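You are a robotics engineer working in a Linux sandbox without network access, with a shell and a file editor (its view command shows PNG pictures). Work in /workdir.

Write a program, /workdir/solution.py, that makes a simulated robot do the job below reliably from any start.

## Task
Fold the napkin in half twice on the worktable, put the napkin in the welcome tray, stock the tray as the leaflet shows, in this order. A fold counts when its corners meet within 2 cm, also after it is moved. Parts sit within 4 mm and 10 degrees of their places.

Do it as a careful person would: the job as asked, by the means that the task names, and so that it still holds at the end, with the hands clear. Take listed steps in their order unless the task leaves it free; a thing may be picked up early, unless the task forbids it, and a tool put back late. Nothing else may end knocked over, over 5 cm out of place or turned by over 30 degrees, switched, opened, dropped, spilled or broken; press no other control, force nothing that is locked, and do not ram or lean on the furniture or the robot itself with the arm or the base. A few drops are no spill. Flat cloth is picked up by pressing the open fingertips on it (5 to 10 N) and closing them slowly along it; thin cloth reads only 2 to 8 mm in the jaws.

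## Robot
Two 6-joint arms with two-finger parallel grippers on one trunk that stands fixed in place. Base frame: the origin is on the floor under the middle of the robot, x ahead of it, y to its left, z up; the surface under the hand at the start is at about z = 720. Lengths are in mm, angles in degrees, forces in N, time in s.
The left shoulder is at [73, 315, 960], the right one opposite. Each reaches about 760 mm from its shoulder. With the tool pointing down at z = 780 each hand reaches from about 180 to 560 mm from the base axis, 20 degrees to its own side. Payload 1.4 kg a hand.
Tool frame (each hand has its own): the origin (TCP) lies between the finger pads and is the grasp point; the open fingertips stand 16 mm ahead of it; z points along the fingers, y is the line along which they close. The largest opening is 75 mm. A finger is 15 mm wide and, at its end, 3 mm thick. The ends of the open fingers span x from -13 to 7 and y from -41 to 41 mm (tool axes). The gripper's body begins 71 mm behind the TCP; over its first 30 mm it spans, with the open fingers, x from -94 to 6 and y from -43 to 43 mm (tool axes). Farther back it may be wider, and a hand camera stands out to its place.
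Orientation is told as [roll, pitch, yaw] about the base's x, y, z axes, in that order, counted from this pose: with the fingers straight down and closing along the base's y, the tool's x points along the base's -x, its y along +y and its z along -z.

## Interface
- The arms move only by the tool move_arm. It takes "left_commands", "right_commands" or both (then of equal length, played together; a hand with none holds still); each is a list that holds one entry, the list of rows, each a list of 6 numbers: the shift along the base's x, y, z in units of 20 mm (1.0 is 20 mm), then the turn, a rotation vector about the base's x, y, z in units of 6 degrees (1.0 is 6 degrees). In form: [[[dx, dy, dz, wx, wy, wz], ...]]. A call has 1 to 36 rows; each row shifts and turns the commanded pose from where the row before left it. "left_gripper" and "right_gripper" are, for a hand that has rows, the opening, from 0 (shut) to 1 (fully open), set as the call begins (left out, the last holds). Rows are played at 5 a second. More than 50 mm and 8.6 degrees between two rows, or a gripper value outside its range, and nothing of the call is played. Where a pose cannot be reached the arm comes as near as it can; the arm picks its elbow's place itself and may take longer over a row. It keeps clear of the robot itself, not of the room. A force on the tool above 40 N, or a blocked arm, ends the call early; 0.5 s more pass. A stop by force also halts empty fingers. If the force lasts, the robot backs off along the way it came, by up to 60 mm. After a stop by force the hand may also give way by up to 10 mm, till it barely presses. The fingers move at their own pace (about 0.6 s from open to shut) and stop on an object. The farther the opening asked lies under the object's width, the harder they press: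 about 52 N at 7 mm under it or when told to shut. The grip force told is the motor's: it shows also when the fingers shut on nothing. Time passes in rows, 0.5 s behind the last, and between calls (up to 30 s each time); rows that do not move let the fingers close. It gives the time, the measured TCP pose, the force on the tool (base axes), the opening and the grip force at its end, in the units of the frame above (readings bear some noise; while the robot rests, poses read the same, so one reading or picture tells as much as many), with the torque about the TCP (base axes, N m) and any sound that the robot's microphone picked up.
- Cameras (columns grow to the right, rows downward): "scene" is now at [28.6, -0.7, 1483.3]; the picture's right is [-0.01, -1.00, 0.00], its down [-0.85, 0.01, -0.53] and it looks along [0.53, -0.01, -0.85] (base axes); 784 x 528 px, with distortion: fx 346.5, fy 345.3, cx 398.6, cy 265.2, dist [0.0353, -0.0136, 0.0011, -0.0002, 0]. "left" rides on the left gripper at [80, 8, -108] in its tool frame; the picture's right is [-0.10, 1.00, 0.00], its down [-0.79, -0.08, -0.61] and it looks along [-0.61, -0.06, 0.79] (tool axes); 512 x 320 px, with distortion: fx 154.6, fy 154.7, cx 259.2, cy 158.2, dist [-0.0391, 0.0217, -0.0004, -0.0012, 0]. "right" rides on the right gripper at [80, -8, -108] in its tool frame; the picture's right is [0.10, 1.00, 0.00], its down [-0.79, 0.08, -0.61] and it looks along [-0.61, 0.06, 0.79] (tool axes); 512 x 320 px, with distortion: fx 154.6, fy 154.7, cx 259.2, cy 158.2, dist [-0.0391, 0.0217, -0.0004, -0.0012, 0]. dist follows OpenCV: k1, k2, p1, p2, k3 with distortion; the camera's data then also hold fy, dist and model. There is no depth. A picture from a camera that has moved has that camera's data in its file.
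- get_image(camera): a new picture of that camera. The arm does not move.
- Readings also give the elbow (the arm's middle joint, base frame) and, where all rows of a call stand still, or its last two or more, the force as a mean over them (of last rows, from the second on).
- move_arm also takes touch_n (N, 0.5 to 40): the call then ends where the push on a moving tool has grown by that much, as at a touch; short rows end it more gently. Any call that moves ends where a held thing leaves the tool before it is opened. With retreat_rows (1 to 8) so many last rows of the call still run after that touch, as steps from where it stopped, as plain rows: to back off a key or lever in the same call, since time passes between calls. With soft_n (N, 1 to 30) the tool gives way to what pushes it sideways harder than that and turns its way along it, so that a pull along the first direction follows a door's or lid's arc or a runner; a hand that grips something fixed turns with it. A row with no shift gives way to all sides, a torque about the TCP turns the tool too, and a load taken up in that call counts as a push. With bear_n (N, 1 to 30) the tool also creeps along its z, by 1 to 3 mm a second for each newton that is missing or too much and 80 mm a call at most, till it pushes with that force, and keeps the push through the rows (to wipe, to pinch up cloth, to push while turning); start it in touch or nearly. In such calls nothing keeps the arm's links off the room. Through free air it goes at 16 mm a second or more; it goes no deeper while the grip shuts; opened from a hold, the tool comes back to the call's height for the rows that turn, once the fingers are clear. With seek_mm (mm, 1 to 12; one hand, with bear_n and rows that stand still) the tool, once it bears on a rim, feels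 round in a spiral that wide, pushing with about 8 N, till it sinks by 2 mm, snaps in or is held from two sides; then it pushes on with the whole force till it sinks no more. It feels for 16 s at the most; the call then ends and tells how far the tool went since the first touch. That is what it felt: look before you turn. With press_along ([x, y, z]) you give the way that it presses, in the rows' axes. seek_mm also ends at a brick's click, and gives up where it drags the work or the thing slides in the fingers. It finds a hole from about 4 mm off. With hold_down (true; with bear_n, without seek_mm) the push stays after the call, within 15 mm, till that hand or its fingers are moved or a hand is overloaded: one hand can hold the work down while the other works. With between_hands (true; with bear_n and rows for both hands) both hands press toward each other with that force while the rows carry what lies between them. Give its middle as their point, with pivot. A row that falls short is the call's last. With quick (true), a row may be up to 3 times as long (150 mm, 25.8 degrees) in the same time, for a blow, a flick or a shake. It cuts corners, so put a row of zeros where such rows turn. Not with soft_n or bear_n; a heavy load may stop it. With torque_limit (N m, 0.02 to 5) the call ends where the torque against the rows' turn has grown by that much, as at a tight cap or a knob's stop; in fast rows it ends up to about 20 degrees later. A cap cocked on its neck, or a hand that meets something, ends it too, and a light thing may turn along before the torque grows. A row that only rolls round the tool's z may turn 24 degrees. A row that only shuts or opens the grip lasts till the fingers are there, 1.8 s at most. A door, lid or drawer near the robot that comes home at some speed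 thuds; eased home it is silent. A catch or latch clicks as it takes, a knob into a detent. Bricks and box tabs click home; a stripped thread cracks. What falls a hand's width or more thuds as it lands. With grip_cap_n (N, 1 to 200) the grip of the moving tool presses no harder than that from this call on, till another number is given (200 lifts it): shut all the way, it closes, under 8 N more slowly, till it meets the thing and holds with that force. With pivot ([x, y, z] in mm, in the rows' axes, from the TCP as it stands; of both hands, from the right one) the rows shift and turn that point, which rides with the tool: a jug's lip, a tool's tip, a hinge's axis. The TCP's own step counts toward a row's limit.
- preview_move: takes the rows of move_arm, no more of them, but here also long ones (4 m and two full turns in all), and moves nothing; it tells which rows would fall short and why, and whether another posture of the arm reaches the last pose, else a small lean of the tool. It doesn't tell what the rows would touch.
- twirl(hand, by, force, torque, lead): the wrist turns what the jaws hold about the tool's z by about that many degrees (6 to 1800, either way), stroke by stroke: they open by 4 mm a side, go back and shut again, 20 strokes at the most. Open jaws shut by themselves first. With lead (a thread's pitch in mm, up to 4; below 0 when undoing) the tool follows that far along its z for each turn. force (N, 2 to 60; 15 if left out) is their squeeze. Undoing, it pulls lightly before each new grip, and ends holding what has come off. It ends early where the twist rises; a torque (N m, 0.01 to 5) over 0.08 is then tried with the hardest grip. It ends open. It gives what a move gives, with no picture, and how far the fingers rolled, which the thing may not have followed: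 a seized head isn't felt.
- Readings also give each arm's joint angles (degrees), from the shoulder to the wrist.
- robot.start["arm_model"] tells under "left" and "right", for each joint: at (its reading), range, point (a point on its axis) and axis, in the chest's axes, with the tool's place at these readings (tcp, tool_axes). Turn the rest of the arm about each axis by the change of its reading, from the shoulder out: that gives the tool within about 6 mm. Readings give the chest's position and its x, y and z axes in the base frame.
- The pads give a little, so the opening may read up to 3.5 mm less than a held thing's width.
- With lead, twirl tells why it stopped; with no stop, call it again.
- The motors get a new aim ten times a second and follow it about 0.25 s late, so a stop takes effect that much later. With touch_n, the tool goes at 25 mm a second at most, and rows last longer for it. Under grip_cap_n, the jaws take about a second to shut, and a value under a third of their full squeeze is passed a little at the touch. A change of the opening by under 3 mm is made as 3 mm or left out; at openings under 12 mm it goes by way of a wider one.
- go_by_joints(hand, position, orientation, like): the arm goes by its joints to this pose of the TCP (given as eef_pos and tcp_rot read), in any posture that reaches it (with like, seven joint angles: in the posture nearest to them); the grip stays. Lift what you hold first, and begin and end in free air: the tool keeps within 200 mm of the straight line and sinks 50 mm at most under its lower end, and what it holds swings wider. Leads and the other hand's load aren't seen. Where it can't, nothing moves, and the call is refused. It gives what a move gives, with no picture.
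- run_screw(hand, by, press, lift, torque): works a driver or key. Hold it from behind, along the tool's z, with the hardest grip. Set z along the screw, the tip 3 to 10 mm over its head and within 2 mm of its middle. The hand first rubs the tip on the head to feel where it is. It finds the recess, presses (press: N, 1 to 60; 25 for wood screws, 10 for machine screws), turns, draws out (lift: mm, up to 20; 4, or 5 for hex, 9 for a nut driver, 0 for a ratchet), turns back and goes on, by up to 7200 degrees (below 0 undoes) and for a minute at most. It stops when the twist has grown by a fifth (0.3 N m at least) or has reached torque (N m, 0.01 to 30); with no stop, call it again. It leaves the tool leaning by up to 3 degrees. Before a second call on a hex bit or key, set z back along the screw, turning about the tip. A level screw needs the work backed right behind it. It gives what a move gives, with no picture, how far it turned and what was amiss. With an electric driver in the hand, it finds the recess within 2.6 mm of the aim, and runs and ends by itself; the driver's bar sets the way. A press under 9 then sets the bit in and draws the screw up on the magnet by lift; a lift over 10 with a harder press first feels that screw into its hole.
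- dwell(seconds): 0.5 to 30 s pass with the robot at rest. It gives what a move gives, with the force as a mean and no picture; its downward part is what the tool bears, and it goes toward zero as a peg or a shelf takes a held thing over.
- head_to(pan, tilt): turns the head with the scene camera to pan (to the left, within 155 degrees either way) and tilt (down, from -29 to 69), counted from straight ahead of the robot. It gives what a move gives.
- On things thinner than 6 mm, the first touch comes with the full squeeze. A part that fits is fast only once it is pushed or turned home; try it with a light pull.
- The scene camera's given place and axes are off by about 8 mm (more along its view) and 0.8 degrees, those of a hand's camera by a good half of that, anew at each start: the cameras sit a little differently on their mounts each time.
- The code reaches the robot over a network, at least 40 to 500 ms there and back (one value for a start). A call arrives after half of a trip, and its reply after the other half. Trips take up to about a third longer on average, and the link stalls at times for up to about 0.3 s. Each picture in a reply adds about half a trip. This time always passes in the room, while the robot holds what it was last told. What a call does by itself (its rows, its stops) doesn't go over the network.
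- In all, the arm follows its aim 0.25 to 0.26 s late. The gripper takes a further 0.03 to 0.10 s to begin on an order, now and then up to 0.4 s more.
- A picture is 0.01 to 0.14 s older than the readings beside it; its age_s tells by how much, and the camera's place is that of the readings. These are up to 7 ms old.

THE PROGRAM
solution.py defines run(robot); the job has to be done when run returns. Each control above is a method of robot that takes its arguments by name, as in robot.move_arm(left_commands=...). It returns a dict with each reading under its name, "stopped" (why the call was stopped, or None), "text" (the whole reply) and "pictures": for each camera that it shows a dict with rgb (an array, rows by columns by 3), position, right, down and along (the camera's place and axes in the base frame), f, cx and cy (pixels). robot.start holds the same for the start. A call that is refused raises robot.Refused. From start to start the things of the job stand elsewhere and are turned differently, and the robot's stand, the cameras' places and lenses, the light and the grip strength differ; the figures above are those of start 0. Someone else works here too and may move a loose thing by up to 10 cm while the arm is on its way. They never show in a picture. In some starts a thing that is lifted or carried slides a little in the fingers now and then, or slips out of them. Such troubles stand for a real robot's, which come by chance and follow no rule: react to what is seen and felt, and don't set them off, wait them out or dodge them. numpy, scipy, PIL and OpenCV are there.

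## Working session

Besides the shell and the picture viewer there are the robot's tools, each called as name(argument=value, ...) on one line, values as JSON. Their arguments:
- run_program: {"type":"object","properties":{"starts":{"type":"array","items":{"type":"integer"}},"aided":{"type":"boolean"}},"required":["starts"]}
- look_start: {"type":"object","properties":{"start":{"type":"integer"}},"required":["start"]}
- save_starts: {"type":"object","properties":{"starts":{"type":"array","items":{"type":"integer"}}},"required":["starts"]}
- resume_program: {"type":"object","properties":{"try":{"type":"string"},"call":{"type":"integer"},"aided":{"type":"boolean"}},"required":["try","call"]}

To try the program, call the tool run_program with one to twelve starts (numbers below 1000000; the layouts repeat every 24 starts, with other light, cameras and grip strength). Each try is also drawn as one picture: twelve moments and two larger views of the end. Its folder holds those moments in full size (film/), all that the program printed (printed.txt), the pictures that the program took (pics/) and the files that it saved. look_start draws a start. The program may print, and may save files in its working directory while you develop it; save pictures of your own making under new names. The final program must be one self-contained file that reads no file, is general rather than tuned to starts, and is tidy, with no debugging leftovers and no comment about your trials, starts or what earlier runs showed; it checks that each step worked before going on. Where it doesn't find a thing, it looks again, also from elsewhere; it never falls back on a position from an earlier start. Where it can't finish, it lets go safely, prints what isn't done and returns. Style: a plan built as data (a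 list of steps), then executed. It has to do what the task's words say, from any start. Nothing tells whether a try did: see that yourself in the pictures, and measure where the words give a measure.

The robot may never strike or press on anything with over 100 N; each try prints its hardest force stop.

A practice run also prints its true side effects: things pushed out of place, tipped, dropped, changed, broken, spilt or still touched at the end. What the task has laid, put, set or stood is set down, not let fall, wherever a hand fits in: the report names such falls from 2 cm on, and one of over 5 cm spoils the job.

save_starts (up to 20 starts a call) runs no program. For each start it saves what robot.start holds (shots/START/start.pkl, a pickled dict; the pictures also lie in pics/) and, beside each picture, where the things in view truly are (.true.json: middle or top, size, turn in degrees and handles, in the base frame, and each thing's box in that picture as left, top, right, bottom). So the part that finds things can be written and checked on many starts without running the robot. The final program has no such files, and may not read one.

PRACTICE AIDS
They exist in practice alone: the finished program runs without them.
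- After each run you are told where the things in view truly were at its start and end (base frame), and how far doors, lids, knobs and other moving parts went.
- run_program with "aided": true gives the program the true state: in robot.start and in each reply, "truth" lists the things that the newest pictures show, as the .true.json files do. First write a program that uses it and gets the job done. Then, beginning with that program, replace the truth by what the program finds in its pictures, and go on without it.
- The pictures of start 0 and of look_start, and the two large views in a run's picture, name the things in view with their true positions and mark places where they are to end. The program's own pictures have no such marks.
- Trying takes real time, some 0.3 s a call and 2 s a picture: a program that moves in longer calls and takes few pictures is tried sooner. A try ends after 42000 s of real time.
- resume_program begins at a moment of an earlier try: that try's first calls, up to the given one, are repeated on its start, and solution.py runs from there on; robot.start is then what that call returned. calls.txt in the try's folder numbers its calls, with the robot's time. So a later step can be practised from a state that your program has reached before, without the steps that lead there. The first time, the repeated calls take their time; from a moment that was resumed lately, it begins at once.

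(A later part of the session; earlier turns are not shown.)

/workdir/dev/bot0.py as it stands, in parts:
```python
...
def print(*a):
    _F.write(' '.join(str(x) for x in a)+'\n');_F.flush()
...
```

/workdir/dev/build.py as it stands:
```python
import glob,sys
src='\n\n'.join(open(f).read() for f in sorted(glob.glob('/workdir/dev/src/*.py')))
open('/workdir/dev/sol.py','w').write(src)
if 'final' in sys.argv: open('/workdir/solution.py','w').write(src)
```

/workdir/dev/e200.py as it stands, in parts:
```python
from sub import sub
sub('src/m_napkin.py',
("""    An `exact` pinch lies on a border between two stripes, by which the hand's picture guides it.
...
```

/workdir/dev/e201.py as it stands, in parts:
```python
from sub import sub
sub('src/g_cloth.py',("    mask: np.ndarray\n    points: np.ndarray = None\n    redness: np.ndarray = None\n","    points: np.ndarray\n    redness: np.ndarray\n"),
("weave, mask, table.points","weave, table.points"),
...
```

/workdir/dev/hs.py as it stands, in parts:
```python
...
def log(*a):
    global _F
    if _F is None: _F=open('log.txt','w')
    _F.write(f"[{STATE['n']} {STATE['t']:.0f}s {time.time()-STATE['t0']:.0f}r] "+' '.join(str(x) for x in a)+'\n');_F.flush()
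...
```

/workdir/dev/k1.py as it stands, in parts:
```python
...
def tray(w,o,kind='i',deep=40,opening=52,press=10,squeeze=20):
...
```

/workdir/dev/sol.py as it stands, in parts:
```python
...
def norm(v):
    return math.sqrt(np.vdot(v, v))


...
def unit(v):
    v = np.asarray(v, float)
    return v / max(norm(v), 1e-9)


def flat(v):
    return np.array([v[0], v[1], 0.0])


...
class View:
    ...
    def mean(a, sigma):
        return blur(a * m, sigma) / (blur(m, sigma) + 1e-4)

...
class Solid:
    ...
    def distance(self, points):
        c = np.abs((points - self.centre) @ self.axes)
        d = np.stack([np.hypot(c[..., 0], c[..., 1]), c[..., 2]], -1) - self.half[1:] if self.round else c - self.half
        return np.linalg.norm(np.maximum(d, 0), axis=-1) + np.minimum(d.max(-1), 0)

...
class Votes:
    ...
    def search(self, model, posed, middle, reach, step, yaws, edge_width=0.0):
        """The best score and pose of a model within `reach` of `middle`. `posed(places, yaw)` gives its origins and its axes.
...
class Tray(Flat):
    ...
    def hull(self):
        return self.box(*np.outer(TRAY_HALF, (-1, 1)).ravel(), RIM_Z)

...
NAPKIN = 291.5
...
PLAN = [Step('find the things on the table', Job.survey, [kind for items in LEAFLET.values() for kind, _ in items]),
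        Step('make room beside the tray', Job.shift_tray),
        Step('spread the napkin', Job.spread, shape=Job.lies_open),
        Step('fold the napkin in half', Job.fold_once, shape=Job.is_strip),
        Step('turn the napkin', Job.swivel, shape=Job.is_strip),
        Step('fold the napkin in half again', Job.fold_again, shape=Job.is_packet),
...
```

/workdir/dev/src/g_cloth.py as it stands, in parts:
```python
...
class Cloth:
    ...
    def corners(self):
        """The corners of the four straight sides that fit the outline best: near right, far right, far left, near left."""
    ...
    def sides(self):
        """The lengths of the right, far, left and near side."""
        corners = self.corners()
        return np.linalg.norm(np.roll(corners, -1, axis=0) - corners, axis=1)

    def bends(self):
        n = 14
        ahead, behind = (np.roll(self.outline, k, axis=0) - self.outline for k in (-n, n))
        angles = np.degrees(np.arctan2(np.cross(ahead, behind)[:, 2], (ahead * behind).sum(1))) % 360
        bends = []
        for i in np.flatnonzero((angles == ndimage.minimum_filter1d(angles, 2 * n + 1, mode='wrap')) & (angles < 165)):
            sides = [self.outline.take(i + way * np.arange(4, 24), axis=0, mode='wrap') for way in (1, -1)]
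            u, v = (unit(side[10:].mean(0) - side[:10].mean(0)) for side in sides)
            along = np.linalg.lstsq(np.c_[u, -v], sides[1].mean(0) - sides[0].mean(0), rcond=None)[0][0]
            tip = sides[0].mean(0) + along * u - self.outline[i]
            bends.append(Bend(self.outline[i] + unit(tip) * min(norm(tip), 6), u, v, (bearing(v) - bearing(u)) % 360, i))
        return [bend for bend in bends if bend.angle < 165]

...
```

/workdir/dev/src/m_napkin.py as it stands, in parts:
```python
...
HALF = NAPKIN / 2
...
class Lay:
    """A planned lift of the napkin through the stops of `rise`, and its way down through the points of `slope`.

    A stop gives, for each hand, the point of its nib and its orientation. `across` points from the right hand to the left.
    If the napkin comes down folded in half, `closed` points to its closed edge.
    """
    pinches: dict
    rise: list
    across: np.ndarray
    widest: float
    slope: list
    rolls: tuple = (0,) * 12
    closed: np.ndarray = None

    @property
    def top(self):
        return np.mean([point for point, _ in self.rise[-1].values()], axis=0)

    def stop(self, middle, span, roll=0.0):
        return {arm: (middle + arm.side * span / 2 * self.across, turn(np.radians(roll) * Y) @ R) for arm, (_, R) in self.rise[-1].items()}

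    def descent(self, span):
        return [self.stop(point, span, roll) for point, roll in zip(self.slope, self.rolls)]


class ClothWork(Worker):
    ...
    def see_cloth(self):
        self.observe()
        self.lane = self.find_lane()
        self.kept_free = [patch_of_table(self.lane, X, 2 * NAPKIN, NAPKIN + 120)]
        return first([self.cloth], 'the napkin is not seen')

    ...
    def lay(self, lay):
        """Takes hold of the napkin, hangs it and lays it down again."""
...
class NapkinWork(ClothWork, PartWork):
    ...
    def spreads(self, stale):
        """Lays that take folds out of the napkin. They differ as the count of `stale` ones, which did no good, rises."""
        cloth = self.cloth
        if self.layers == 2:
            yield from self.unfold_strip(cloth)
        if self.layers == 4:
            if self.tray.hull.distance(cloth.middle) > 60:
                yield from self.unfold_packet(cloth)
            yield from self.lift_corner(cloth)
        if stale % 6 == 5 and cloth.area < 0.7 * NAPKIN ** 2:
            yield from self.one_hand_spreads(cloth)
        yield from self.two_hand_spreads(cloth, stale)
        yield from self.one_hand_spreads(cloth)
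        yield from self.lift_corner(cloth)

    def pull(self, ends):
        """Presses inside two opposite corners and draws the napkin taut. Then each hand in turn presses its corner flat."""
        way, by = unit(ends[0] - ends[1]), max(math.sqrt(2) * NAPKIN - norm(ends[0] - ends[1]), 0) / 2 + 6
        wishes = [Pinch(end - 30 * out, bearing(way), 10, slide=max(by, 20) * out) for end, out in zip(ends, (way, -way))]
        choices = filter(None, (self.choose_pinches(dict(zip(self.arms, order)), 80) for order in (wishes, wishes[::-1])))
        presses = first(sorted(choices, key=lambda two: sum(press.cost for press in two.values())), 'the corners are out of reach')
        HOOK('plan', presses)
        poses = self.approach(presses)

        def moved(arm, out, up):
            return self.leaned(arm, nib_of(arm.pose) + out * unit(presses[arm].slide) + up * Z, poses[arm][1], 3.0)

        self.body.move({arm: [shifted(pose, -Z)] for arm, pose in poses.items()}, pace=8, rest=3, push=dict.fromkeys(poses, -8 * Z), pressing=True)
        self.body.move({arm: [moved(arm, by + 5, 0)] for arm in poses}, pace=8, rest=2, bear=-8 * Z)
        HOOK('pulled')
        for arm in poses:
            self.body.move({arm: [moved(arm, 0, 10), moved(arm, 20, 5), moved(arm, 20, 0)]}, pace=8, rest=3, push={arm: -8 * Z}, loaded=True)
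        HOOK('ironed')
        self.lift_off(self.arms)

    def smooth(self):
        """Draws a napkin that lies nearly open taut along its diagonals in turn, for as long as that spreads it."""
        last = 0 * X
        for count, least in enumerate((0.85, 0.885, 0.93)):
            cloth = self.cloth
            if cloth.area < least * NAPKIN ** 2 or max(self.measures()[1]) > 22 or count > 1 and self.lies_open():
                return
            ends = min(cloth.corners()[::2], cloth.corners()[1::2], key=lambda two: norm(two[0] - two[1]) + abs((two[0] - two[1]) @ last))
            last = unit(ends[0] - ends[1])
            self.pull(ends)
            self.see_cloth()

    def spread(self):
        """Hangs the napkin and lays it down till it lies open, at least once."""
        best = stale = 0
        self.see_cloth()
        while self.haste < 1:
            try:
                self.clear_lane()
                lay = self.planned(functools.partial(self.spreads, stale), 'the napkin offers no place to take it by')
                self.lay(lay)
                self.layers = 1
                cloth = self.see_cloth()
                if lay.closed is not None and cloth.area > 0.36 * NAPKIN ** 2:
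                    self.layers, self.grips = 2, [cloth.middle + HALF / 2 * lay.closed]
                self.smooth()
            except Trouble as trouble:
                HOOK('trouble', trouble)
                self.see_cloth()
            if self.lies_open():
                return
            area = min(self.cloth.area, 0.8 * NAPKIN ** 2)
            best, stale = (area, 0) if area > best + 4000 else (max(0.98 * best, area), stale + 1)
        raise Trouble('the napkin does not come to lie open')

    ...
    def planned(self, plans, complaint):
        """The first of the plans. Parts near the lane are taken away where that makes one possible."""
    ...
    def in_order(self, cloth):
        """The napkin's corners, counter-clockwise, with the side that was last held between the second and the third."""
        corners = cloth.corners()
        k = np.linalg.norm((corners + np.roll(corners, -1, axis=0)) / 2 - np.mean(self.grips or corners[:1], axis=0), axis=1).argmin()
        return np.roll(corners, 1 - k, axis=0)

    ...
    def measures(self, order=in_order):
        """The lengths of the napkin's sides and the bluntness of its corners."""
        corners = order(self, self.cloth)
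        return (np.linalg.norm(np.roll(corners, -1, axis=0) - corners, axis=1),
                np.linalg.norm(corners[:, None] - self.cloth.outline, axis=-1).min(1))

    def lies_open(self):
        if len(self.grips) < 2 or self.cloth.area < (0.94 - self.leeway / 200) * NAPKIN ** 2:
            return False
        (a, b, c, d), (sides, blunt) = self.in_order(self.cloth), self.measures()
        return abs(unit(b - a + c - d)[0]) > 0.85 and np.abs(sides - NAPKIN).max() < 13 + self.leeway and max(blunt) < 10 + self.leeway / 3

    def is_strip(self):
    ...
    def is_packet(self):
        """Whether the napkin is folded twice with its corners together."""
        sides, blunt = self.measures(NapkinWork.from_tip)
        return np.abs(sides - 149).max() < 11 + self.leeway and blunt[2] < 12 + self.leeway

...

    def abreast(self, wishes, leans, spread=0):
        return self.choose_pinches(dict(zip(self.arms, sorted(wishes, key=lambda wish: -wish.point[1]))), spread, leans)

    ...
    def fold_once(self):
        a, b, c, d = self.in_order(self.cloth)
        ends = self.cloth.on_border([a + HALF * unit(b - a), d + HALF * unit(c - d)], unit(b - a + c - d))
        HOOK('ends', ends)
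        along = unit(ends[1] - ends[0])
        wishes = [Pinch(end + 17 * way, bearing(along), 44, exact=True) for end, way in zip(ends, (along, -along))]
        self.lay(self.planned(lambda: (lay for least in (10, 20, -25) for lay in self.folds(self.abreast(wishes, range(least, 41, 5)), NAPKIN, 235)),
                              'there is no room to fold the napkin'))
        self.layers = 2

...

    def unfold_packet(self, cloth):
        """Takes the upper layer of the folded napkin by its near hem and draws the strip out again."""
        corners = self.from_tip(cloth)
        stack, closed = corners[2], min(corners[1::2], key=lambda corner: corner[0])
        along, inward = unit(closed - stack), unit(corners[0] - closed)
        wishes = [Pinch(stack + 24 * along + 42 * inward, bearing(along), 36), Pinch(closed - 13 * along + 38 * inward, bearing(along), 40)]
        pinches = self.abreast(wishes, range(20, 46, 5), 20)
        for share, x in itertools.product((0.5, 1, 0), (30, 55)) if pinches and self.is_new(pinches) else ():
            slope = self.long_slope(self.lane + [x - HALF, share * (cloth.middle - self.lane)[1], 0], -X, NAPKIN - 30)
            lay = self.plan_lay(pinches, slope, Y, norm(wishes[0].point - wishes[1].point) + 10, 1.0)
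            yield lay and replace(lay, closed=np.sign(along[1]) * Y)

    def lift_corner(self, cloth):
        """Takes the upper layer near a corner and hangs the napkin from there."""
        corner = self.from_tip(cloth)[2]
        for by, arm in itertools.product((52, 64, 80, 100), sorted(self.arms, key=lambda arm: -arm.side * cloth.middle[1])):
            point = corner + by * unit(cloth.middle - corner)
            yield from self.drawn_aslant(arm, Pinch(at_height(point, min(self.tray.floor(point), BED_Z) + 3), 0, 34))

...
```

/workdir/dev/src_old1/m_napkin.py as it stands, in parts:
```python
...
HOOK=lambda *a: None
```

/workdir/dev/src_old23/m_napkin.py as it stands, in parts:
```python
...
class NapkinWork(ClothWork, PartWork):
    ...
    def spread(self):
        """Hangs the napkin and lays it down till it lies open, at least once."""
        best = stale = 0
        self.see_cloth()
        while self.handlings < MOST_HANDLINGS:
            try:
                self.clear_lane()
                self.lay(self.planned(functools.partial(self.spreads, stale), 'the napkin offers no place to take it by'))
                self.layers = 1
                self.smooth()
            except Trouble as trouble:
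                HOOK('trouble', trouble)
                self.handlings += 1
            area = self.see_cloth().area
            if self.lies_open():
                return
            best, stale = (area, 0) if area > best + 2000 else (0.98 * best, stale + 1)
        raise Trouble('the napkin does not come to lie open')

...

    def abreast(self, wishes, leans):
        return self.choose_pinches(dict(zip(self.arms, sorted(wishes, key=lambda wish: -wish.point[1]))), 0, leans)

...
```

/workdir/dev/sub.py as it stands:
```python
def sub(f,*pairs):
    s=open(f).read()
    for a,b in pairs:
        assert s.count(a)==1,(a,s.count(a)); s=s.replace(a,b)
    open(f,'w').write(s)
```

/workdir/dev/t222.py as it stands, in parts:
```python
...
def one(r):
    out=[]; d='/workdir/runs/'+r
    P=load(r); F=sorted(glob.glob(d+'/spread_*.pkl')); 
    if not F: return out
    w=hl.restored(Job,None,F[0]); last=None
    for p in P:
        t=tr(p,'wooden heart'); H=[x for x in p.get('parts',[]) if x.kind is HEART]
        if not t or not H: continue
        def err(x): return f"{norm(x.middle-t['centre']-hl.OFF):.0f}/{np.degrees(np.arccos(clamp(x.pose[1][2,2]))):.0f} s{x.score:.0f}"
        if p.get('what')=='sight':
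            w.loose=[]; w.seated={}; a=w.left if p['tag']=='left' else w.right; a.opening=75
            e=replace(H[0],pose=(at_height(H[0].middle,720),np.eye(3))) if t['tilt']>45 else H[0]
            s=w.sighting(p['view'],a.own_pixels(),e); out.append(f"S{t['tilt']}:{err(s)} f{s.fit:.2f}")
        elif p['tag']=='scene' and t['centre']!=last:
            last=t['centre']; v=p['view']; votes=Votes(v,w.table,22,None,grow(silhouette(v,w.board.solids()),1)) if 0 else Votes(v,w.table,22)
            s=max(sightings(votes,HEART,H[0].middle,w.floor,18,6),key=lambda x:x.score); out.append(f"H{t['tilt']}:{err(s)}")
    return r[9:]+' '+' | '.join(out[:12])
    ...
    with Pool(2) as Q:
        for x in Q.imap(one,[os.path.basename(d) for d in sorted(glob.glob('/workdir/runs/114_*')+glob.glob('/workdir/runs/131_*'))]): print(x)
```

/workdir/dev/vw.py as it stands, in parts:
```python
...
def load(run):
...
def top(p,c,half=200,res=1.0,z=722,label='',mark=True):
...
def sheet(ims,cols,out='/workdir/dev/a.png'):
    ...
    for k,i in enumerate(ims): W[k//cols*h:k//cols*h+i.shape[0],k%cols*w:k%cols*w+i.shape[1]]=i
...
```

```bash
cd /workdir/dev; cat vw.py | cut -c1-240; cat hs.py | cut -c1-240
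```

```text
import sys,pickle,glob; sys.path.insert(0,'/workdir/dev')
from sol import *
def load(run):
    d=glob.glob(f'/workdir/runs/{run}')[0]; F=glob.glob(d+'/pics.pkl') or sorted(glob.glob(d+'/pics.part.*'))
    P=pickle.loads(b''.join(open(f,'rb').read() for f in F))
    import os
    calls=[int(l.split()[0]) for l in open(d+'/calls.txt') if 'get_image' in l]
    files=sorted((f for f in os.listdir(d+'/pics') if f.endswith('png') and not f.startswith('000')),key=lambda f:int(f.split('_')[0])); M=dict(zip(calls,files))
    if len(files)<len(calls): c=calls[-len(files):]; o=c[1]-int(P[0]['view'].file.split('_')[0]); M={k-o:f for k,f in zip(c,files)}
    for p in P:
        if p['view'].rgb is None:
            f=M[int(p['view'].file.split('_')[0])]; assert f.split('_')[1]==p['view'].file.split('_')[1]; p['view'].file=f
            v=p['view']; del v.rgb; v.__class__=Lazy; v.dir=d
            if p.get('hand') is not None and p['hand'].ndim==1: p['hand']=np.unpackbits(p['hand']).reshape(320,512)>0
    return P
class Lazy(View):
    def rgb(s): return np.ascontiguousarray(cv2.imread(s.dir+'/pics/'+s.file)[...,::-1])
def tr(p,name):
    T=[t for t in p['truth'] or [] if t['name']==name and 'centre' in t]; return T[0] if T else None
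def top(p,c,half=200,res=1.0,z=722,label='',mark=True):
    s=np.arange(half,-half,-res); x,y=np.meshgrid(c[0]+s,c[1]+s,indexing='ij'); v=p['view']
    P=np.stack([x,y,np.full(x.shape,z)],-1); uv=v.project(P)
    im=cv2.remap(v.rgb,uv[...,0].astype('f4'),uv[...,1].astype('f4'),cv2.INTER_CUBIC)
    t=tr(p,'napkin')
    if t and mark:
        for i,k in enumerate(t['own_corners']):
            k=v.p+(np.array(k)-v.p)*(z-v.p[2])/(k[2]-v.p[2]); q=(int((c[1]+half-k[1])/res),int((c[0]+half-k[0])/res))
            cv2.circle(im,q,3,(0,0,255),-1); cv2.putText(im,str(i),(q[0]+5,q[1]),0,.5,(0,0,255),1)
    cv2.putText(im,label,(3,14),0,.5,(0,90,0),2); return im
def sheet(ims,cols,out='/workdir/dev/a.png'):
    h=max(i.shape[0] for i in ims);w=max(i.shape[1] for i in ims); W=np.zeros((h*((len(ims)+cols-1)//cols),w*cols,3),np.uint8)
    for k,i in enumerate(ims): W[k//cols*h:k//cols*h+i.shape[0],k%cols*w:k%cols*w+i.shape[1]]=i
    cv2.imwrite(out,W[...,::-1])
"""dev harness: logging wrappers round the built module"""
import sys,pickle,time,os,traceback
sys.path.insert(0,'/workdir/dev')
import sol
from sol import *
np.set_printoptions(precision=1,suppress=True,linewidth=200)
_F=None; STATE=dict(n=0,t=0,truth=None,t0=time.time(),pics=[])
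def log(*a):
    global _F
    if _F is None: _F=open('log.txt','w')
    _F.write(f"[{STATE['n']} {STATE['t']:.0f}s {time.time()-STATE['t0']:.0f}r] "+' '.join(str(x) for x in a)+'\n');_F.flush()
_call=Body.call
def call(self,control,**k):
    r=_call(self,control,**k); STATE['n']+=1; self.last=r if 'left_eef_pos' in r else getattr(self,'last',None); STATE['t']=r.get('time_s',STATE['t'])
    if r.get('truth') is not None: STATE['truth']=r['truth']
    if control!='preview_move':
      for l in r['text'].split('\n'):
        if any(w in l for w in('reach','sound','touch','left the','slip','heard')): log('   !',l[:160])
    if r['stopped']: log('   stopped',r['stopped'])
    return r
Body.call=call
def truth(name):
    T=[t for t in STATE['truth'] or [] if t['name']==name and 'centre' in t]
    return T[0] if T else None
def ypl(R):
    a=Rotation.from_matrix(R@DOWN.T).as_euler('xyz',degrees=True); return np.array([a[2],-a[1],a[0]])
def keep(view,tag,**k):
    P=STATE['pics']; P.append(dict(n=STATE['n'],view=view,tag=tag,truth=STATE['truth'],**k))
    if len(P)>6:
        p=P[-6]; p['view']=v=copy.copy(p['view']); v.rgb=None
        if 'raw' in p: p['raw']=v=copy.copy(p['raw']); v.rgb=None
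        if p.get('cloth') is not None: p['cloth']=replace(p['cloth'],points=p['cloth'].points.astype('f4'),redness=p['cloth'].redness.astype('f2'))
        if p.get('hand') is not None: p['hand']=np.packbits(p['hand'])
        if 'patch' in p: p['patch']=p['patch'].astype('u1')
_pic=Body.picture
def picture(s,c):
    v=_pic(s,c); v.file=f"{STATE['n']:03d}_{c}.png"; return v
Body.picture=picture
_look=Body.look
def look(self,arm,*a,**k):
    v=_look(self,arm,*a,**k); fit,w,g,sp=self.last_fit
    log(f'  look {arm.name} fit {fit:.2f} innov',w.p-g.p,np.degrees(turn_of(w.R@g.R.T)),'resid',w.p-v.p,'at',arm.pose[0],ypl(arm.pose[1]),'mount',arm.mount,f'{arm.tip_match:.2f}')
    keep(v,arm.name,pose=arm.pose,read=arm.read,opening=arm.opening,fit=fit,raw=w)
    return v
Body.look=look
def dump(): pickle.dump(STATE['pics'],open('pics.pkl','wb'))
def guarded(f):
    def run(robot):
        if 'arm_model' not in robot.start:
            pass
        try: f(robot)
        except Exception: log(traceback.format_exc()); print('EXC',traceback.format_exc()[-300:])
        finally: dump()
    return run

def setup(robot):
    """aided dev start: park, level, map in the true frame"""
    b=Body(robot)
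    b.play({a:a.along_joints(a.joints(park(a))) for a in b.arms}); b.call('head_to',pan=0,tilt=58)
    head,mid=level_on_table(b.picture('scene'))
    off=flat(mid-[t for t in STATE['truth'] if t['name']=='worktable'][0]['top'][:2]); log('map off',off)
    head=head.moved(-off); M=TableMap(mid-off[:2])
    t=truth('welcome tray'); d=(M.points-t['centre'])@turn(np.radians(t['yaw'])*Z)
    cov=(abs(d[...,0])<140)&(abs(d[...,1])<200); M.add(head,cov)
    return b,head,M,cov
def park(a): return np.array([150,a.side*555,1000.]),tool(a.side*70,10)
def startno(): return int(os.getcwd().split('start')[-1])

def tsolids():
    if STATE.get('sid') is not STATE['all']: STATE['sid']=STATE['all']; STATE['sol']=_tsolids()
    return STATE['sol']
def _tsolids():
    out=[]
    for t in STATE['all']:
        if 'centre' in t and 'size' in t and t['name']!='napkin':
            R=turn(np.radians(t['yaw'])*Z); h=np.array(t['size'])/2; c=np.array(t['centre'])
            if t.get('tilt',0)>45: h=np.array([h[2],h[2],h[0]]) if 'flask' not in t['name'] else np.array([45,45,20])
            if t['name']=='welcome tray': out+=Tray(c,t['yaw']).solids(); continue
            if 'leaflet' in t['name']: out.append(Solid(c+[50,0,0],R,h-[0,50,0])); continue
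            out.append(Solid(c,R,h))
    return out
def aided(cls,robot):
    class W(cls):
        def things(s): return tsolids()
    globals()['W']=W; W.__qualname__='W'; W.__module__='hs'
    w=W(robot); w.park(); w.body.call('head_to',pan=0,tilt=58)
    head,mid=level_on_table(w.body.picture('scene')); STATE['all']=STATE['truth']
    off=flat(mid-[t for t in STATE['truth'] if t['name']=='worktable'][0]['top'][:2]); log('map off',off)
    w.head=head.moved(-off); w.table=M=TableMap(mid-off[:2])
    t=truth('welcome tray'); d=(M.points-t['centre'])@turn(np.radians(t['yaw'])*Z)
    w.covered=(abs(d[...,0])<122)&(abs(d[...,1])<186); M.add(w.head,w.covered)
    w.N=N=np.array(truth('napkin')['centre'])
    for d,z,yaw in [((-90,135),900,25),((-40,135),890,-10),((-100,125),800,-20)]:
        w.travel({a:w.leaned(a,at_height(N+[d[0],a.side*d[1],0],z),tool(-a.side*yaw)) for a in w.arms})
        for a in w.arms: w.look(a)
    return w
def save(w,name):
    r=w.body.robot; w.body.robot=w.body.last=None; pickle.dump((w.__dict__,STATE['all']),open(name+'.pkl','wb')); w.body.robot=r; log('SAVED',name,'after call',STATE['n'])
def resumed(cls,robot,path):
    class W(cls):
        def things(s): return tsolids()
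    w=W.__new__(W); w.__dict__,STATE['all']=pickle.load(open(path,'rb')); w.body.robot=robot; return w
def nap(tag=''):
    t=truth('napkin')
    if t: log('NAP',tag,t['top_z'],t['lies_open'],np.array(t['own_corners']).astype(int).tolist())
    return t
if hasattr(sol,'Worker'):
    _ov=Worker.overview
    def ov(s):
        v=_ov(s); keep(v,'scene'); nap(); return v
    Worker.overview=ov
    _gr=Body.grip
    def gr(s,o,*a,**k):
        r=_gr(s,o,*a,**k); log('  grip',*[f'{x.name} {x.opening} {x.squeeze}N nib {nib_of(x.pose)} {ypl(x.pose[1])} F {x.force}' for x in o]); return r
    Body.grip=gr
def variant():
    L=open('/workdir/dev/variants.txt').read().strip().split('\n'); open('/workdir/dev/variants.txt','w').write('\n'.join(L[1:])); log('VARIANT',L[0]); return eval(L[0])
def OC(): return np.array(truth('napkin')['own_corners'],float)
def gaps():
    oc=OC(); return [round(norm(oc[i]-oc[j])) for i,j in ((0,1),(2,3),(1,2),(3,0),(0,2),(1,3))]
def hooks(w):
    def hook(tag,pinches=None):
        if tag=='plan':
            STATE['pics'][-1]['poses']=[p.pose for p in pinches.values()]; log('PLAN',[(p.point.round(),round(p.yaw),p.lean) for p in pinches.values()]); return
        log('  ',tag,*[f'{a.name[0]} open {a.opening} nib {nib_of(a.pose)}' for a in w.arms])
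        if tag in('hang','over','down'): w.overview(); STATE['pics'][-1]['tag']=tag
        if tag in ('hang',):
            for a in w.arms:
                if a.opening<74 or nib_of(a.pose)[2]<740: keep(w.body.picture(a.name),'h'+tag)
    sol.HOOK=hook
def see(w,tag):
    c=w.see_cloth(); STATE['pics'][-1]['cloth']=c; log('SEE',tag,'area',round(c.area/NAPKIN**2,2),'sides',c.sides().round(),'true',truth('napkin')['lies_open'],gaps(),OC()[:,2]-720); return c
def ccw():
    oc=OC(); oc[:,2]=720; return oc[np.argsort([bearing(p-oc.mean(0)) for p in oc])]

def ttray():
    t=[t for t in STATE['all'] if t['name']=='welcome tray' and 'centre' in t][0]; return Tray(np.array(t['centre']),t['yaw'])
def old_resumed(cls,robot,path,start):
    w=resumed(cls,robot,path); s=pickle.load(open(f'/workdir/shots/{start}/start.pkl','rb'))
    for a in w.arms:
        a.chain=Chain(s['arm_model'][a.name],np.array(s['chest position'])); a.weights=None
    w.body.call('dwell',seconds=.5); return w
```

```bash
cd /workdir/dev; cat > t223.py <<'E'
from vw import *
import hl
R=pickle.load(open('/tmp/att.pkl','rb')); ims=[]; cache={}
S=[x for x in R if 7<np.abs(x['sp'][0]-NAPKIN).max()<12.5 and x['sp'][1].max()<6.5 and int(x['r'])>=114]
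for x in S[::2][:12]:
    P=load(x['run']); p=[p for p in P if p['n']==x['n'] and p['tag']=='scene'][-1]
    im=top(p,p['cloth'].middle,175,0.95,label=f"{(x['sp'][0]-NAPKIN).round().astype(int)} a{x['area']:.2f} pk{x['pk'] and round(x['pk'])}"); ims.append(im)
sheet(ims,4)
print(np.mean([x['sp'][0]-NAPKIN for x in R],0),np.std([x['sp'][0]-NAPKIN for x in R],0))
E
python t223.py; cat > t224.py <<'E'
import glob,re,numpy as np
seqs=[]
for d in sorted(glob.glob('/workdir/runs/1[123]*_start*/log.txt')):
    if d[14:17] not in('114','122','125','127','128','130','131'): continue
    cur=None; kind=None
    for l in open(d):
        if ' PLAN ' in l: kind='pull'
        elif '  grip' in l and kind=='pull': kind='lay'
        m=re.search(r'CLOTH area ([\d.]+) sides \[(.*?)\] blunt \[(.*?)\]',l)
        if m and kind:
            a=float(m[1]); s=np.array(m[2].split(),float)-291.5; b=np.array(m[3].split(),float)
            if kind=='lay': cur=[]; seqs.append(cur)
            if cur is not None: cur.append((a,np.abs(s).max(),b.max()))
            kind=None
S=[s for s in seqs if s[0][0]>.83]
print(len(S))
for s in sorted(S,key=lambda s:s[0][0])[::2]: print(' > '.join('%.2f %2.0f %2.0f'%x for x in s))
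E
python t224.py
```

```text
[-4.7 -2.2 -5.6 -3.6] [3.7 4.1 3.5 3.8]
247
0.84 46  8 > 0.95 30  5 > 0.94 32  4
0.84 34  8 > 0.70 76  7
0.84 30 11 > 0.95 12  9 > 0.96 12  6
0.84 46 12 > 0.89 38 13 > 0.86 44  4
0.84 48 10 > 0.85 38  8 > 0.89 42  8 > 0.87 42  4
0.84 86 16 > 0.81 84 12 > 0.87 70 15 > 0.82 76 11
0.84 46  8 > 0.88 44  5 > 0.85 50  5
0.84 40 21
0.85 34 11 > 0.92 24  3 > 0.93 24  3
0.85 34 16 > 0.80 42 12 > 0.81 42  7
0.85 40  7 > 0.92 20  9 > 0.91 24  5
0.85 44  7 > 0.96 16 11 > 0.96 14 10
0.85 36  9 > 0.95 20  7 > 0.95 14  4
0.86 42  7 > 0.91 30  2 > 0.92 26  3
0.86 30 10 > 0.91 20  6 > 0.92 20  2 > 0.93 20  2 > 0.93 20  2
0.86 36 12 > 0.91 28  5 > 0.92 28  3
0.86 42 20
0.86 50  7
0.86 46  9 > 0.92 26 16 > 0.90 30 13
0.86 58 12 > 0.89 34 13 > 0.87 38  8
0.86 36  6 > 0.96 10  7 > 0.97  6  3
0.86 36 13 > 0.81 44 18 > 0.85 38 10 > 0.81 50 16
0.86 36  9 > 0.90 24  5 > 0.92 22  6 > 0.92 24  6
0.86 72 18 > 0.83 72 12 > 0.91 56 17 > 0.83 80 18
0.86 44  8 > 0.91 42  5 > 0.92 42  7 > 0.94 36  7 > 0.93 40  7
0.86 48  9 > 0.88 42  6
0.86 40 16 > 0.93 18  8 > 0.87 30  8
0.86 46 11 > 0.97 12 13 > 0.97 14 12 > 0.98  6  6
0.87 28  8 > 0.86 28  6 > 0.90 20  7 > 0.89 26  4
0.87 32 10 > 0.89 30  5
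0.87 36 28
0.87 36 11 > 0.93 20 10 > 0.94 20  8
0.87 30  5 > 0.89 24  2 > 0.92 26  4 > 0.93 20  3 > 0.92 24  3
0.87 34 19 > 0.91 32  7 > 0.94 22  5 > 0.96 24  5 > 0.95 20  4
0.87 64 16
0.87 30  8 > 0.93 18  9 > 0.97  8  7
0.88 30  7 > 0.95 16  8 > 0.96 12  7
0.88 26  6 > 0.97 16  4 > 0.95 20  3
0.88 34  7 > 0.95 12  8 > 0.96 12  8
0.88 36 19 > 0.95 14  9 > 0.97 14  8 > 0.97 10  4
0.88 42 22
0.88 36 17 > 0.88 28 13 > 0.94 26 14 > 0.93 24 15
0.88 42 21 > 0.93 32 29
0.88 36 10 > 0.82 50  3 > 0.86 46  3 > 0.90 42  3 > 0.89 48  2
0.88 24  8 > 0.91 18  4 > 0.98  6  4
0.88 22 20 > 0.94 20  7 > 0.97 10  7
0.88 42 20 > 0.90 26 17 > 0.91 22 16
0.88 32 12 > 0.90 24  4 > 0.92 22  4
0.89 28  7 > 0.91 24  6 > 0.92 28  5
0.89 36 18 > 0.96 16 10 > 0.97 10  9
0.89 24 23
0.89 28  9 > 0.95 14  8 > 0.95 14  7
0.89 32 25
0.89 26 12 > 0.93 20  9 > 0.94 14  7
0.89 24 12 > 0.94 14 11 > 0.98  6  6
0.89 32 10 > 0.93 20  8 > 0.95 18  6 > 0.96 10  7
0.89 30 10 > 0.89 26  3 > 0.93 16  2 > 0.96 12  4
0.89 30  9 > 0.94 22  3 > 0.94 26  5 > 0.95 24  4
0.89 26 15 > 0.95 12 10 > 0.95 14  9 > 0.97 12  8
0.90 30 11 > 0.90 22  3 > 0.98  6  3
0.90 26 14 > 0.94 14  8 > 0.96 14  6
0.90 26 16 > 0.94 20 19 > 0.95 10 14
0.90 24 28
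0.90 22  9 > 0.92 24  7 > 0.96  8  5
0.90 36 16 > 0.94 24 13 > 0.94 26  8
0.90 36 11 > 0.96 18  8 > 0.96 18  6
0.90 32 14 > 0.95 22 13 > 0.95 20 11
0.90 22  6 > 0.94 14  4 > 0.96 10  5
0.90 36  7
0.90 24  7 > 0.94 18  5 > 0.98  6  4
0.90 32 22 > 0.94 10 17 > 0.97  8 15 > 0.98  6 16
0.90 24  8 > 0.94 14  6 > 0.98  6  3
0.91 30  8 > 0.96 10  8 > 0.96 12  7
0.91 30  5 > 0.97 10  2 > 0.95 10  2
0.91 36 13 > 0.95 14 24
0.91 32 25
0.91 30  7 > 0.87 44  3 > 0.90 38  3 > 0.93 28  5 > 0.94 28  3
0.91 26  8 > 0.94 16  8 > 0.99  4  4
0.91 26  5 > 0.94 14  2 > 0.99  2  2
0.91 18  9 > 0.95 12  6 > 0.97 10  4
0.91 18  7 > 0.96  8  4 > 0.99  4  3
0.91 44 11 > 0.94 32  9 > 0.97 24  8 > 0.95 24  6
0.91 20  7 > 0.97  6  4 > 0.99  4  3
0.92 26 12 > 0.93 18  4 > 0.97 12  5
0.92 26 13 > 0.94 22  6 > 0.97 10  2
0.92 26 17 > 0.95 12 15 > 0.97  8 16 > 0.97  6 16
0.92 42  8
0.92 22  5 > 0.95 12  7 > 0.94 18  6
0.92 38 12 > 0.96 24 12 > 0.97 16 13
0.92 18 13 > 0.94 16 16 > 0.95  8 14
0.92 26  6 > 0.95 18  6 > 0.96 12  6
0.92 16 18 > 0.94 16 16 > 0.96  8  7
0.92 36 19 > 0.96 18 32
0.92 18  6 > 0.96 16  3 > 0.97  8  4
0.92 20  6 > 0.94 22  5 > 0.97 10  3
0.92 24 11 > 0.97 10  7 > 0.98  6  5
0.92 22  6 > 0.93 16  9 > 0.98  6 16 > 0.97  8 13
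0.92 20 23
0.92 22 17 > 0.97  8 10 > 0.98  6  8
0.93 16 20
0.93 16 12 > 0.96 12  7 > 0.97 10  5
0.93 16  6 > 0.96 10  4 > 0.98  8  3
0.93 20 13 > 0.93 14  5 > 0.95 12  3
0.93 14 19 > 0.99  2 16 > 0.95 12 12
0.93 20 20
0.93 24 11 > 0.97 12 10 > 0.98  8 10 > 0.98  8  9
0.94 20 15 > 0.98 10 11 > 0.92 18  5
0.94 22 17 > 0.94 16 15 > 0.97 12 19 > 0.96 12 17
0.94 28 10 > 0.94 16 10 > 0.97 10 11 > 0.97  6 13
0.94 16 12 > 0.94 14  6 > 0.96  8  6
0.94 24 12 > 0.93 18  7 > 0.98 10  9
0.94 18 18 > 0.97  8  7 > 0.99  4  8
0.94 16  7
0.95 20 11 > 0.97  8 12 > 0.98  8 11
0.95 18 12 > 0.99  6 16 > 0.97  8 14
0.95 18 19 > 0.97  8 12 > 0.98  4 10
0.95 24 10 > 0.99  2  4 > 0.99  4  4
0.95 22  7 > 0.99  6  4 > 0.99  4  4
0.96 22 23
0.96 16 21 > 0.99  8 20 > 0.98  8 10
0.97 14 15 > 0.99  6 13 > 0.99  6 12
0.97 16  6 > 0.98 12  5 > 1.00  4  5
0.97 18  8 > 1.00  4  6 > 1.00  2  6
0.97 14  7 > 0.98 10  6 > 0.99  4  8
```

View /workdir/dev/a.png

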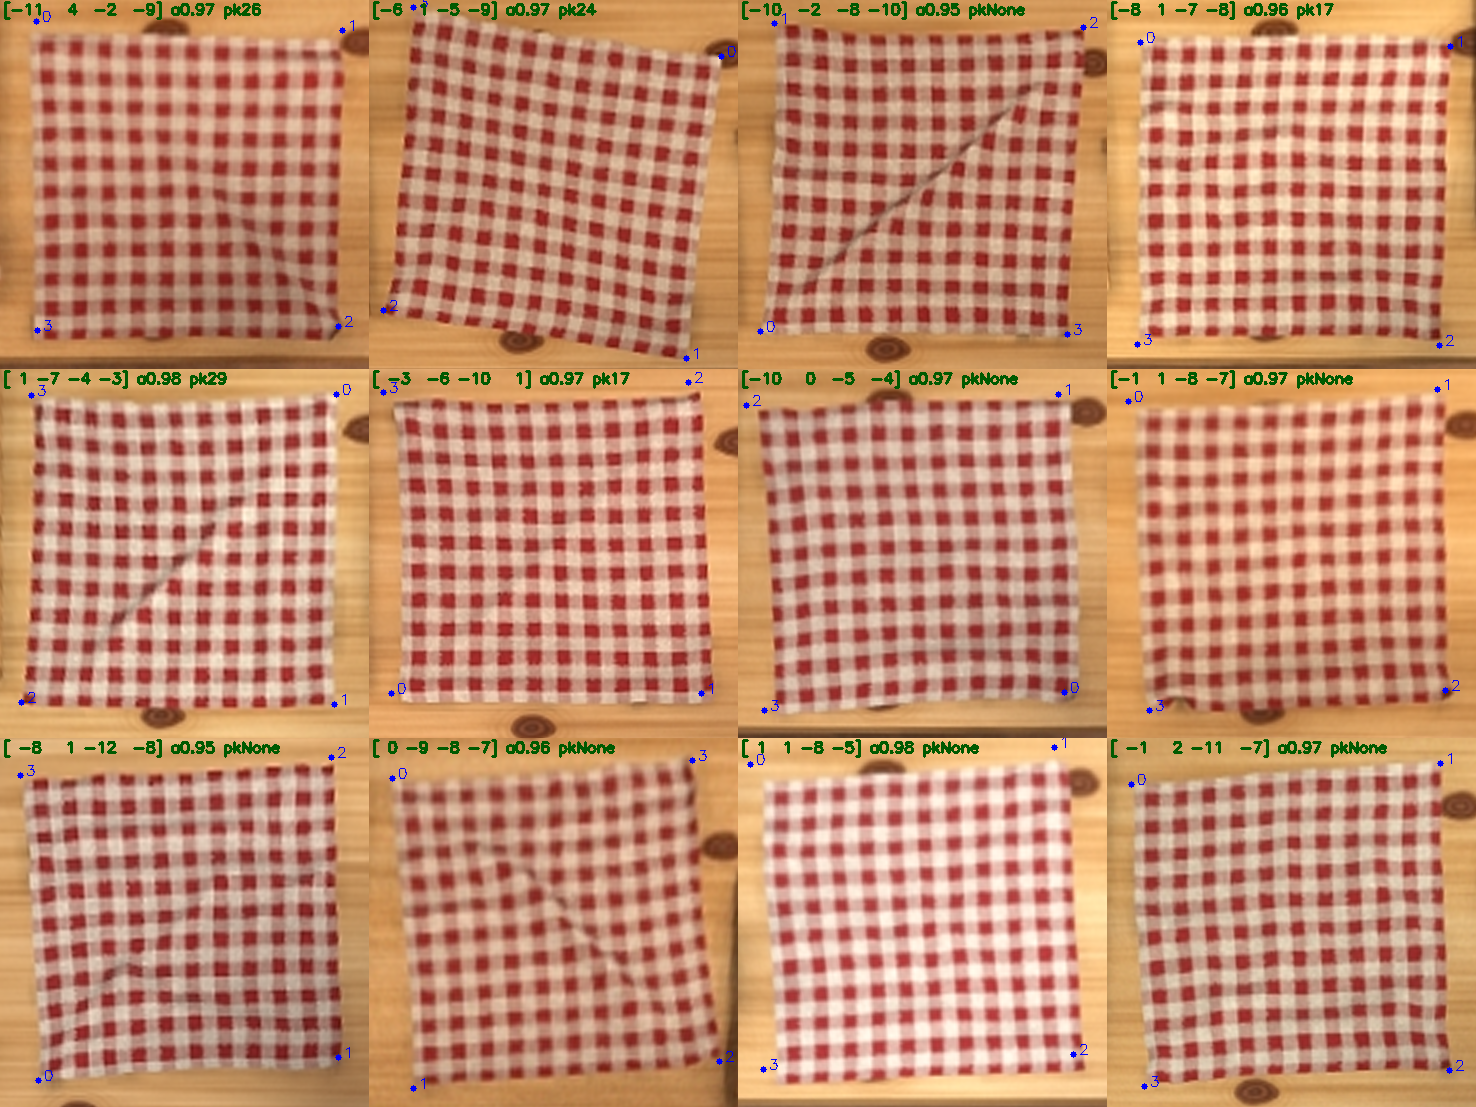

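```bash
cd /workdir/dev; cp -r src src_old25; python - <<'E'
from sub import sub
import re
s=open('src/m_napkin.py').read()
a=s.index('    def unfold_packet'); b=s.index('    def lift_corner'); s=s[:a]+s[b:]
open('src/m_napkin.py','w').write(s)
sub('src/m_napkin.py',
("    If the napkin comes down folded in half, `closed` points to its closed edge.\n",""),
("    closed: np.ndarray = None\n",""),
("""            if self.tray.hull.distance(cloth.middle) > 60:
                yield from self.unfold_packet(cloth)
""",""),
("""                lay = self.planned(functools.partial(self.spreads, stale), 'the napkin offers no place to take it by')
                self.lay(lay)
                self.layers = 1
                cloth = self.see_cloth()
                if lay.closed is not None and cloth.area > 0.36 * NAPKIN ** 2:
                    self.layers, self.grips = 2, [cloth.middle + HALF / 2 * lay.closed]
                self.smooth()
""","""                self.lay(self.planned(functools.partial(self.spreads, stale), 'the napkin offers no place to take it by'))
                self.layers = 1
                self.see_cloth()
                self.smooth()
                self.tauten()
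"""),
("def abreast(self, wishes, leans, spread=0):","def abreast(self, wishes, leans):"),
("-wish.point[1]))), spread, leans)","-wish.point[1]))), 0, leans)"),
('''    def pull(self, ends):
        """Presses inside two opposite corners and draws the napkin taut. Then each hand in turn presses its corner flat."""
        way, by = unit(ends[0] - ends[1]), max(math.sqrt(2) * NAPKIN - norm(ends[0] - ends[1]), 0) / 2 + 6
''','''    def pull(self, ends, length):
        """Presses inside two points of the outline and draws them `length` apart. Then each hand in turn presses its end flat."""
        way, by = unit(ends[0] - ends[1]), max(length - norm(ends[0] - ends[1]), 0) / 2 + 6
'''),
("'the corners are out of reach'","'the hems are out of reach'"),
("""            self.pull(ends)
            self.see_cloth()
""",'''            self.pull(ends, math.sqrt(2) * NAPKIN)
            self.see_cloth()

    def tauten(self):
        """Draws an open napkin taut along its checks, where it is shortest."""
        lines = list(itertools.product((0, 1), (0.15, 0.5, 0.85)))
        for _ in range(3):
            if self.cloth.area < 0.92 * NAPKIN ** 2 or max(self.measures()[1]) > 10 or not 4.5 < self.slack() < 24:
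                return
            line = min(lines, key=lambda line: norm(np.subtract(*self.cloth.chord(*line))))
            lines.remove(line)
            HOOK('note', ('tauten', line, [round(norm(np.subtract(*self.cloth.chord(k, t))) - NAPKIN) for k in (0, 1) for t in (0.15, 0.5, 0.85)]))
            self.pull(self.cloth.chord(*line), NAPKIN)
            self.see_cloth()
            HOOK('note', ('tautened', [round(norm(np.subtract(*self.cloth.chord(k, t))) - NAPKIN) for k in (0, 1) for t in (0.15, 0.5, 0.85)]))
'''),
('''    def lies_open(self):
''','''    def slack(self):
        """How far the sides of the open napkin are off their length."""
        return np.abs(self.cloth.sides() - NAPKIN).max()

    def lies_open(self):
'''),
("""        (a, b, c, d), (sides, blunt) = self.in_order(self.cloth), self.measures()
        return abs(unit(b - a + c - d)[0]) > 0.85 and np.abs(sides - NAPKIN).max() < 13 + self.leeway and max(blunt) < 10 + self.leeway / 3
""","""        a, b, c, d = self.in_order(self.cloth)
        return abs(unit(b - a + c - d)[0]) > 0.85 and self.slack() < 13 + self.leeway and max(self.measures()[1]) < 7 + self.leeway
"""),
("return np.abs(sides - 149).max() < 11 + self.leeway and blunt[2] < 12 + self.leeway","return max(*np.abs(sides - 149), blunt[2]) < 10.5 + self.leeway"))
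sub('src/g_cloth.py',('''    def bends(self):
''','''    def chord(self, side, share):
        """The point of the outline at a share of a side's length, and the one across from it."""
        a, b, c, d = np.roll(self.corners(), -side, axis=0)
        return [min(self.outline, key=lambda point: norm(point - end)) for end in (a + share * (b - a), d + share * (c - d))]

    def bends(self):
'''))
E
python build.py; sed -i "s#glob.glob(d+'/spread_\*.pkl')#glob.glob(d+'/spread_*.pkl')+glob.glob(d+'/fold_again_*.pkl')#; s#glob.glob('/workdir/runs/114_\*')+glob.glob('/workdir/runs/131_\*')#glob.glob('/workdir/runs/114_*')#" t222.py; (time timeout 200 python t222.py) 2>&1 | cut -c1-330; cat ml.py | cut -c1-200; cat mp.py | cut -c1-200
```

```text
1009 H0:1/0 s776 | H99:0/99 s1514
1011 H99:3/99 s1251
1012 H0:2/0 s1023 | H0:2/0 s1063 | S0:3/2 s820 f0.77 | H0:2/0 s798 | S0:1/0 s446 f0.62
1013 H99:1/99 s985 | S99:1/97 s780 f0.67 | H99:1/99 s1111 | S99:9/98 s119 f0.28 | H0:1/0 s624 | S0:2/0 s576 f0.74
1014 H100:3/99 s957
1016 H99:2/99 s1108
1018 H99:1/99 s963
1021 H0:3/0 s1000 | S0:3/0 s787 f0.71 | H0:1/0 s711 | S0:2/0 s588 f0.70 | H99:1/99 s1167 | S99:2/98 s1053 f0.76 | H0:2/0 s683 | S0:1/2 s779 f0.80 | H0:14/0 s626 | S0:4/2 s618 f0.81 | H99:1/99 s1184 | S99:9/98 s606 f0.79
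1023 H0:2/0 s776 | S0:2/0 s782 f0.77 | H81:2/81 s734 | S81:1/81 s634 f0.67 | H81:3/81 s704 | S81:3/80 s562 f0.67 | S81:3/79 s784 f0.71 | S81:2/79 s589 f0.65 | H81:2/81 s673 | S81:2/80 s548 f0.68 | S81:2/81 s669 f0.72 | H81:2/81 s749
1025 H99:2/99 s808 | H99:1/99 s1007 | S99:2/99 s957 f0.79 | H99:2/99 s928 | S99:1/99 s466 f0.81 | H0:2/0 s552 | S0:1/1 s648 f0.77
1027 H81:3/81 s812 | S81:3/79 s811 f0.69 | S81:3/80 s763 f0.70 | S81:3/80 s809 f0.70 | S81:3/81 s728 f0.67 | S81:3/80 s744 f0.67 | S81:3/80 s1000 f0.85 | H99:5/99 s968 | S99:3/98 s565 f0.79 | H0:3/0 s934 | S0:3/1 s782 f0.83
1029 H0:1/0 s968

real	0m25.040s
user	0m43.940s
sys	0m0.933s
"""dry run of a lab on the mock: ml.py LAB N"""
import mn; from mn import *
import importlib,os,hl,hs
lab=importlib.import_module(sys.argv[1]); n=int(sys.argv[2]); box={}
_made=mn.made; hs.STATE['pics'].append(dict(tag='scene')); hl.log=lambda *a:None
def grab(n,J): box['w'],box['m']=_made(n,J); box['J']=J; box['w'].carry_out=lambda p:None; return box['w'],box['m']
mn.made=grab; mn.one(n); w=box['w']; del w.carry_out
os.makedirs(f'/tmp/ml_start{n}',exist_ok=True); os.chdir(f'/tmp/ml_start{n}')
hs.STATE['truth']=[dict(name='napkin',centre=[400,0,720],own_corners=[[400,0,720],[405,0,720],[405,5,720],[400,5,720]])]
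def log(*a): print(*a) if str(a[0])[:3] in('RES','STG','LAT','Tra','TRO') else None
def keep(v,tag,**k): hs.STATE['pics'].append(dict(tag=tag,**k))
def store(w,name): pickle.dumps({k:v for k,v in w.__dict__.items() if k not in('body','observe')})
for M in(lab,hl,hs): M.log,M.keep,M.store=log,keep,store
hs.STATE['stripes']=(0,None,None); keep(None,'scene'); lab.Job=lambda r:w; lab.PLAN=[replace(PLAN[0],work=lambda *a:None)]+PLAN[1:]; Arm.own_pixels=lambda s:None
lab.run(box['m']); print(w.note,box['m'].report())
"""mock run of the parts job on the stored head pictures"""
import sys,time; from mock import *; from pv import layout,tl,KN
from multiprocessing import Pool
np.set_printoptions(precision=0,suppress=True)
STEPS=[(FLASK,0),(CRANBERRY,1),(APRICOT,2),(HONEY,3),(HEART,6),(BELL,5),(CUP,4),(CUP,7)]
H={}
for h in pickle.load(open('heads.pkl','rb')): H.setdefault(h['n']%24,h)
Hold.seen=lambda s,*a:s
def made(n,cls=Job):
    hs.log=lambda *a:None; m=Mock(n); h=H[n]
    class W(cls):
        def look(s,arm): pass
        def glance(s,arm): pass
        def sight(s,arm,part): pass
        def overview(s): return h['view']
        def rack_in(s,arm,view,rack,part,shifts=0): return rack
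        def in_pocket(s,*a): return None,True
        def off_border(s,*a): return 0.
        def see_hold(s,*a): pass
        def draw_tray(s,goal,spin=0.):
            m.held=RIM; so=m.solids; m.solids=lambda:[]; c=s.tray.centre
            try: cls.draw_tray(s,goal,spin)
            except Trouble as e: s.note.append('!'+str(e)); raise
            finally: m.solids=so
            s.note.append(f'shift{(s.tray.centre-c)[:2]} r{max(norm(flat(Tray.seat(s.tray.rack,k)[0])-s.right.chain.base) for k in range(8)):.0f}')
        def make(s,part,planner):
            def pl():
                t=time.time(); mv=planner(); s.note.append(f'{part.kind.name[:5]}{"~"*int(part.lying)}:'+(f'{mv.arm.name[0]}{hs.ypl(mv.pick.pose[1])[1]:.0f}>{"P" if mv.goal.pocket is not None else "S"
                if mv: m.held=mv.hold.width; m.cur=part
                return mv
            return cls.make(s,part,pl)
    w=W(m); w.note=[]; w.wanted=[k for k,_ in STEPS]; w.head=h['view']; w.table=TableMap(h['mid']); w.table.add(w.head,w.table.known); w.find_large_things(w.head); w.table.known&=~w.covered(w.head.p)
    w.observe(); w.observe=w.park; m.w=w; m.cur=None; m.solids=lambda:w.solids(m.cur) if not m.fresh() else []
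    m.fresh=lambda:False; return w,m
def one(n):
    t0=time.time(); w,m=made(n); w.shift_tray(); w.cloth=None; t1=time.time(); lev=[]
    def hook(tag,*a):
        if tag=='trouble': w.note.append('!'+str(a[0]))
        if tag=='level': lev.append(int(a[0]))
        if tag=='set': pass
    sol.HOOK=hook
    try:
        for items in LEAFLET.values(): w.stock_all(*items)
        w.note.append('look'+''.join(str(int(w.is_in_pocket(k,p))) for p,k in w.seated.items())); w.return_tray()
    except Trouble as e: w.note.append('FAIL '+str(e))
    except Exception: w.note.append(traceback.format_exc()[-400:])
    return f'{n}: cpu {t1-t0:.0f}+{time.time()-t1:.0f} fits {w.tray.fit:.2f} {w.board.fit:.2f} {w.leaflet.fit:.2f} '+' | '.join(dict.fromkeys(w.note))+f' lev {max(lev or [0])} '+m.report()
if __name__=='__main__':
    with Pool(2) as P:
        for r in P.imap(one,[int(a) for a in sys.argv[1:]] or sorted(H)): print(r[:900],flush=True)
```

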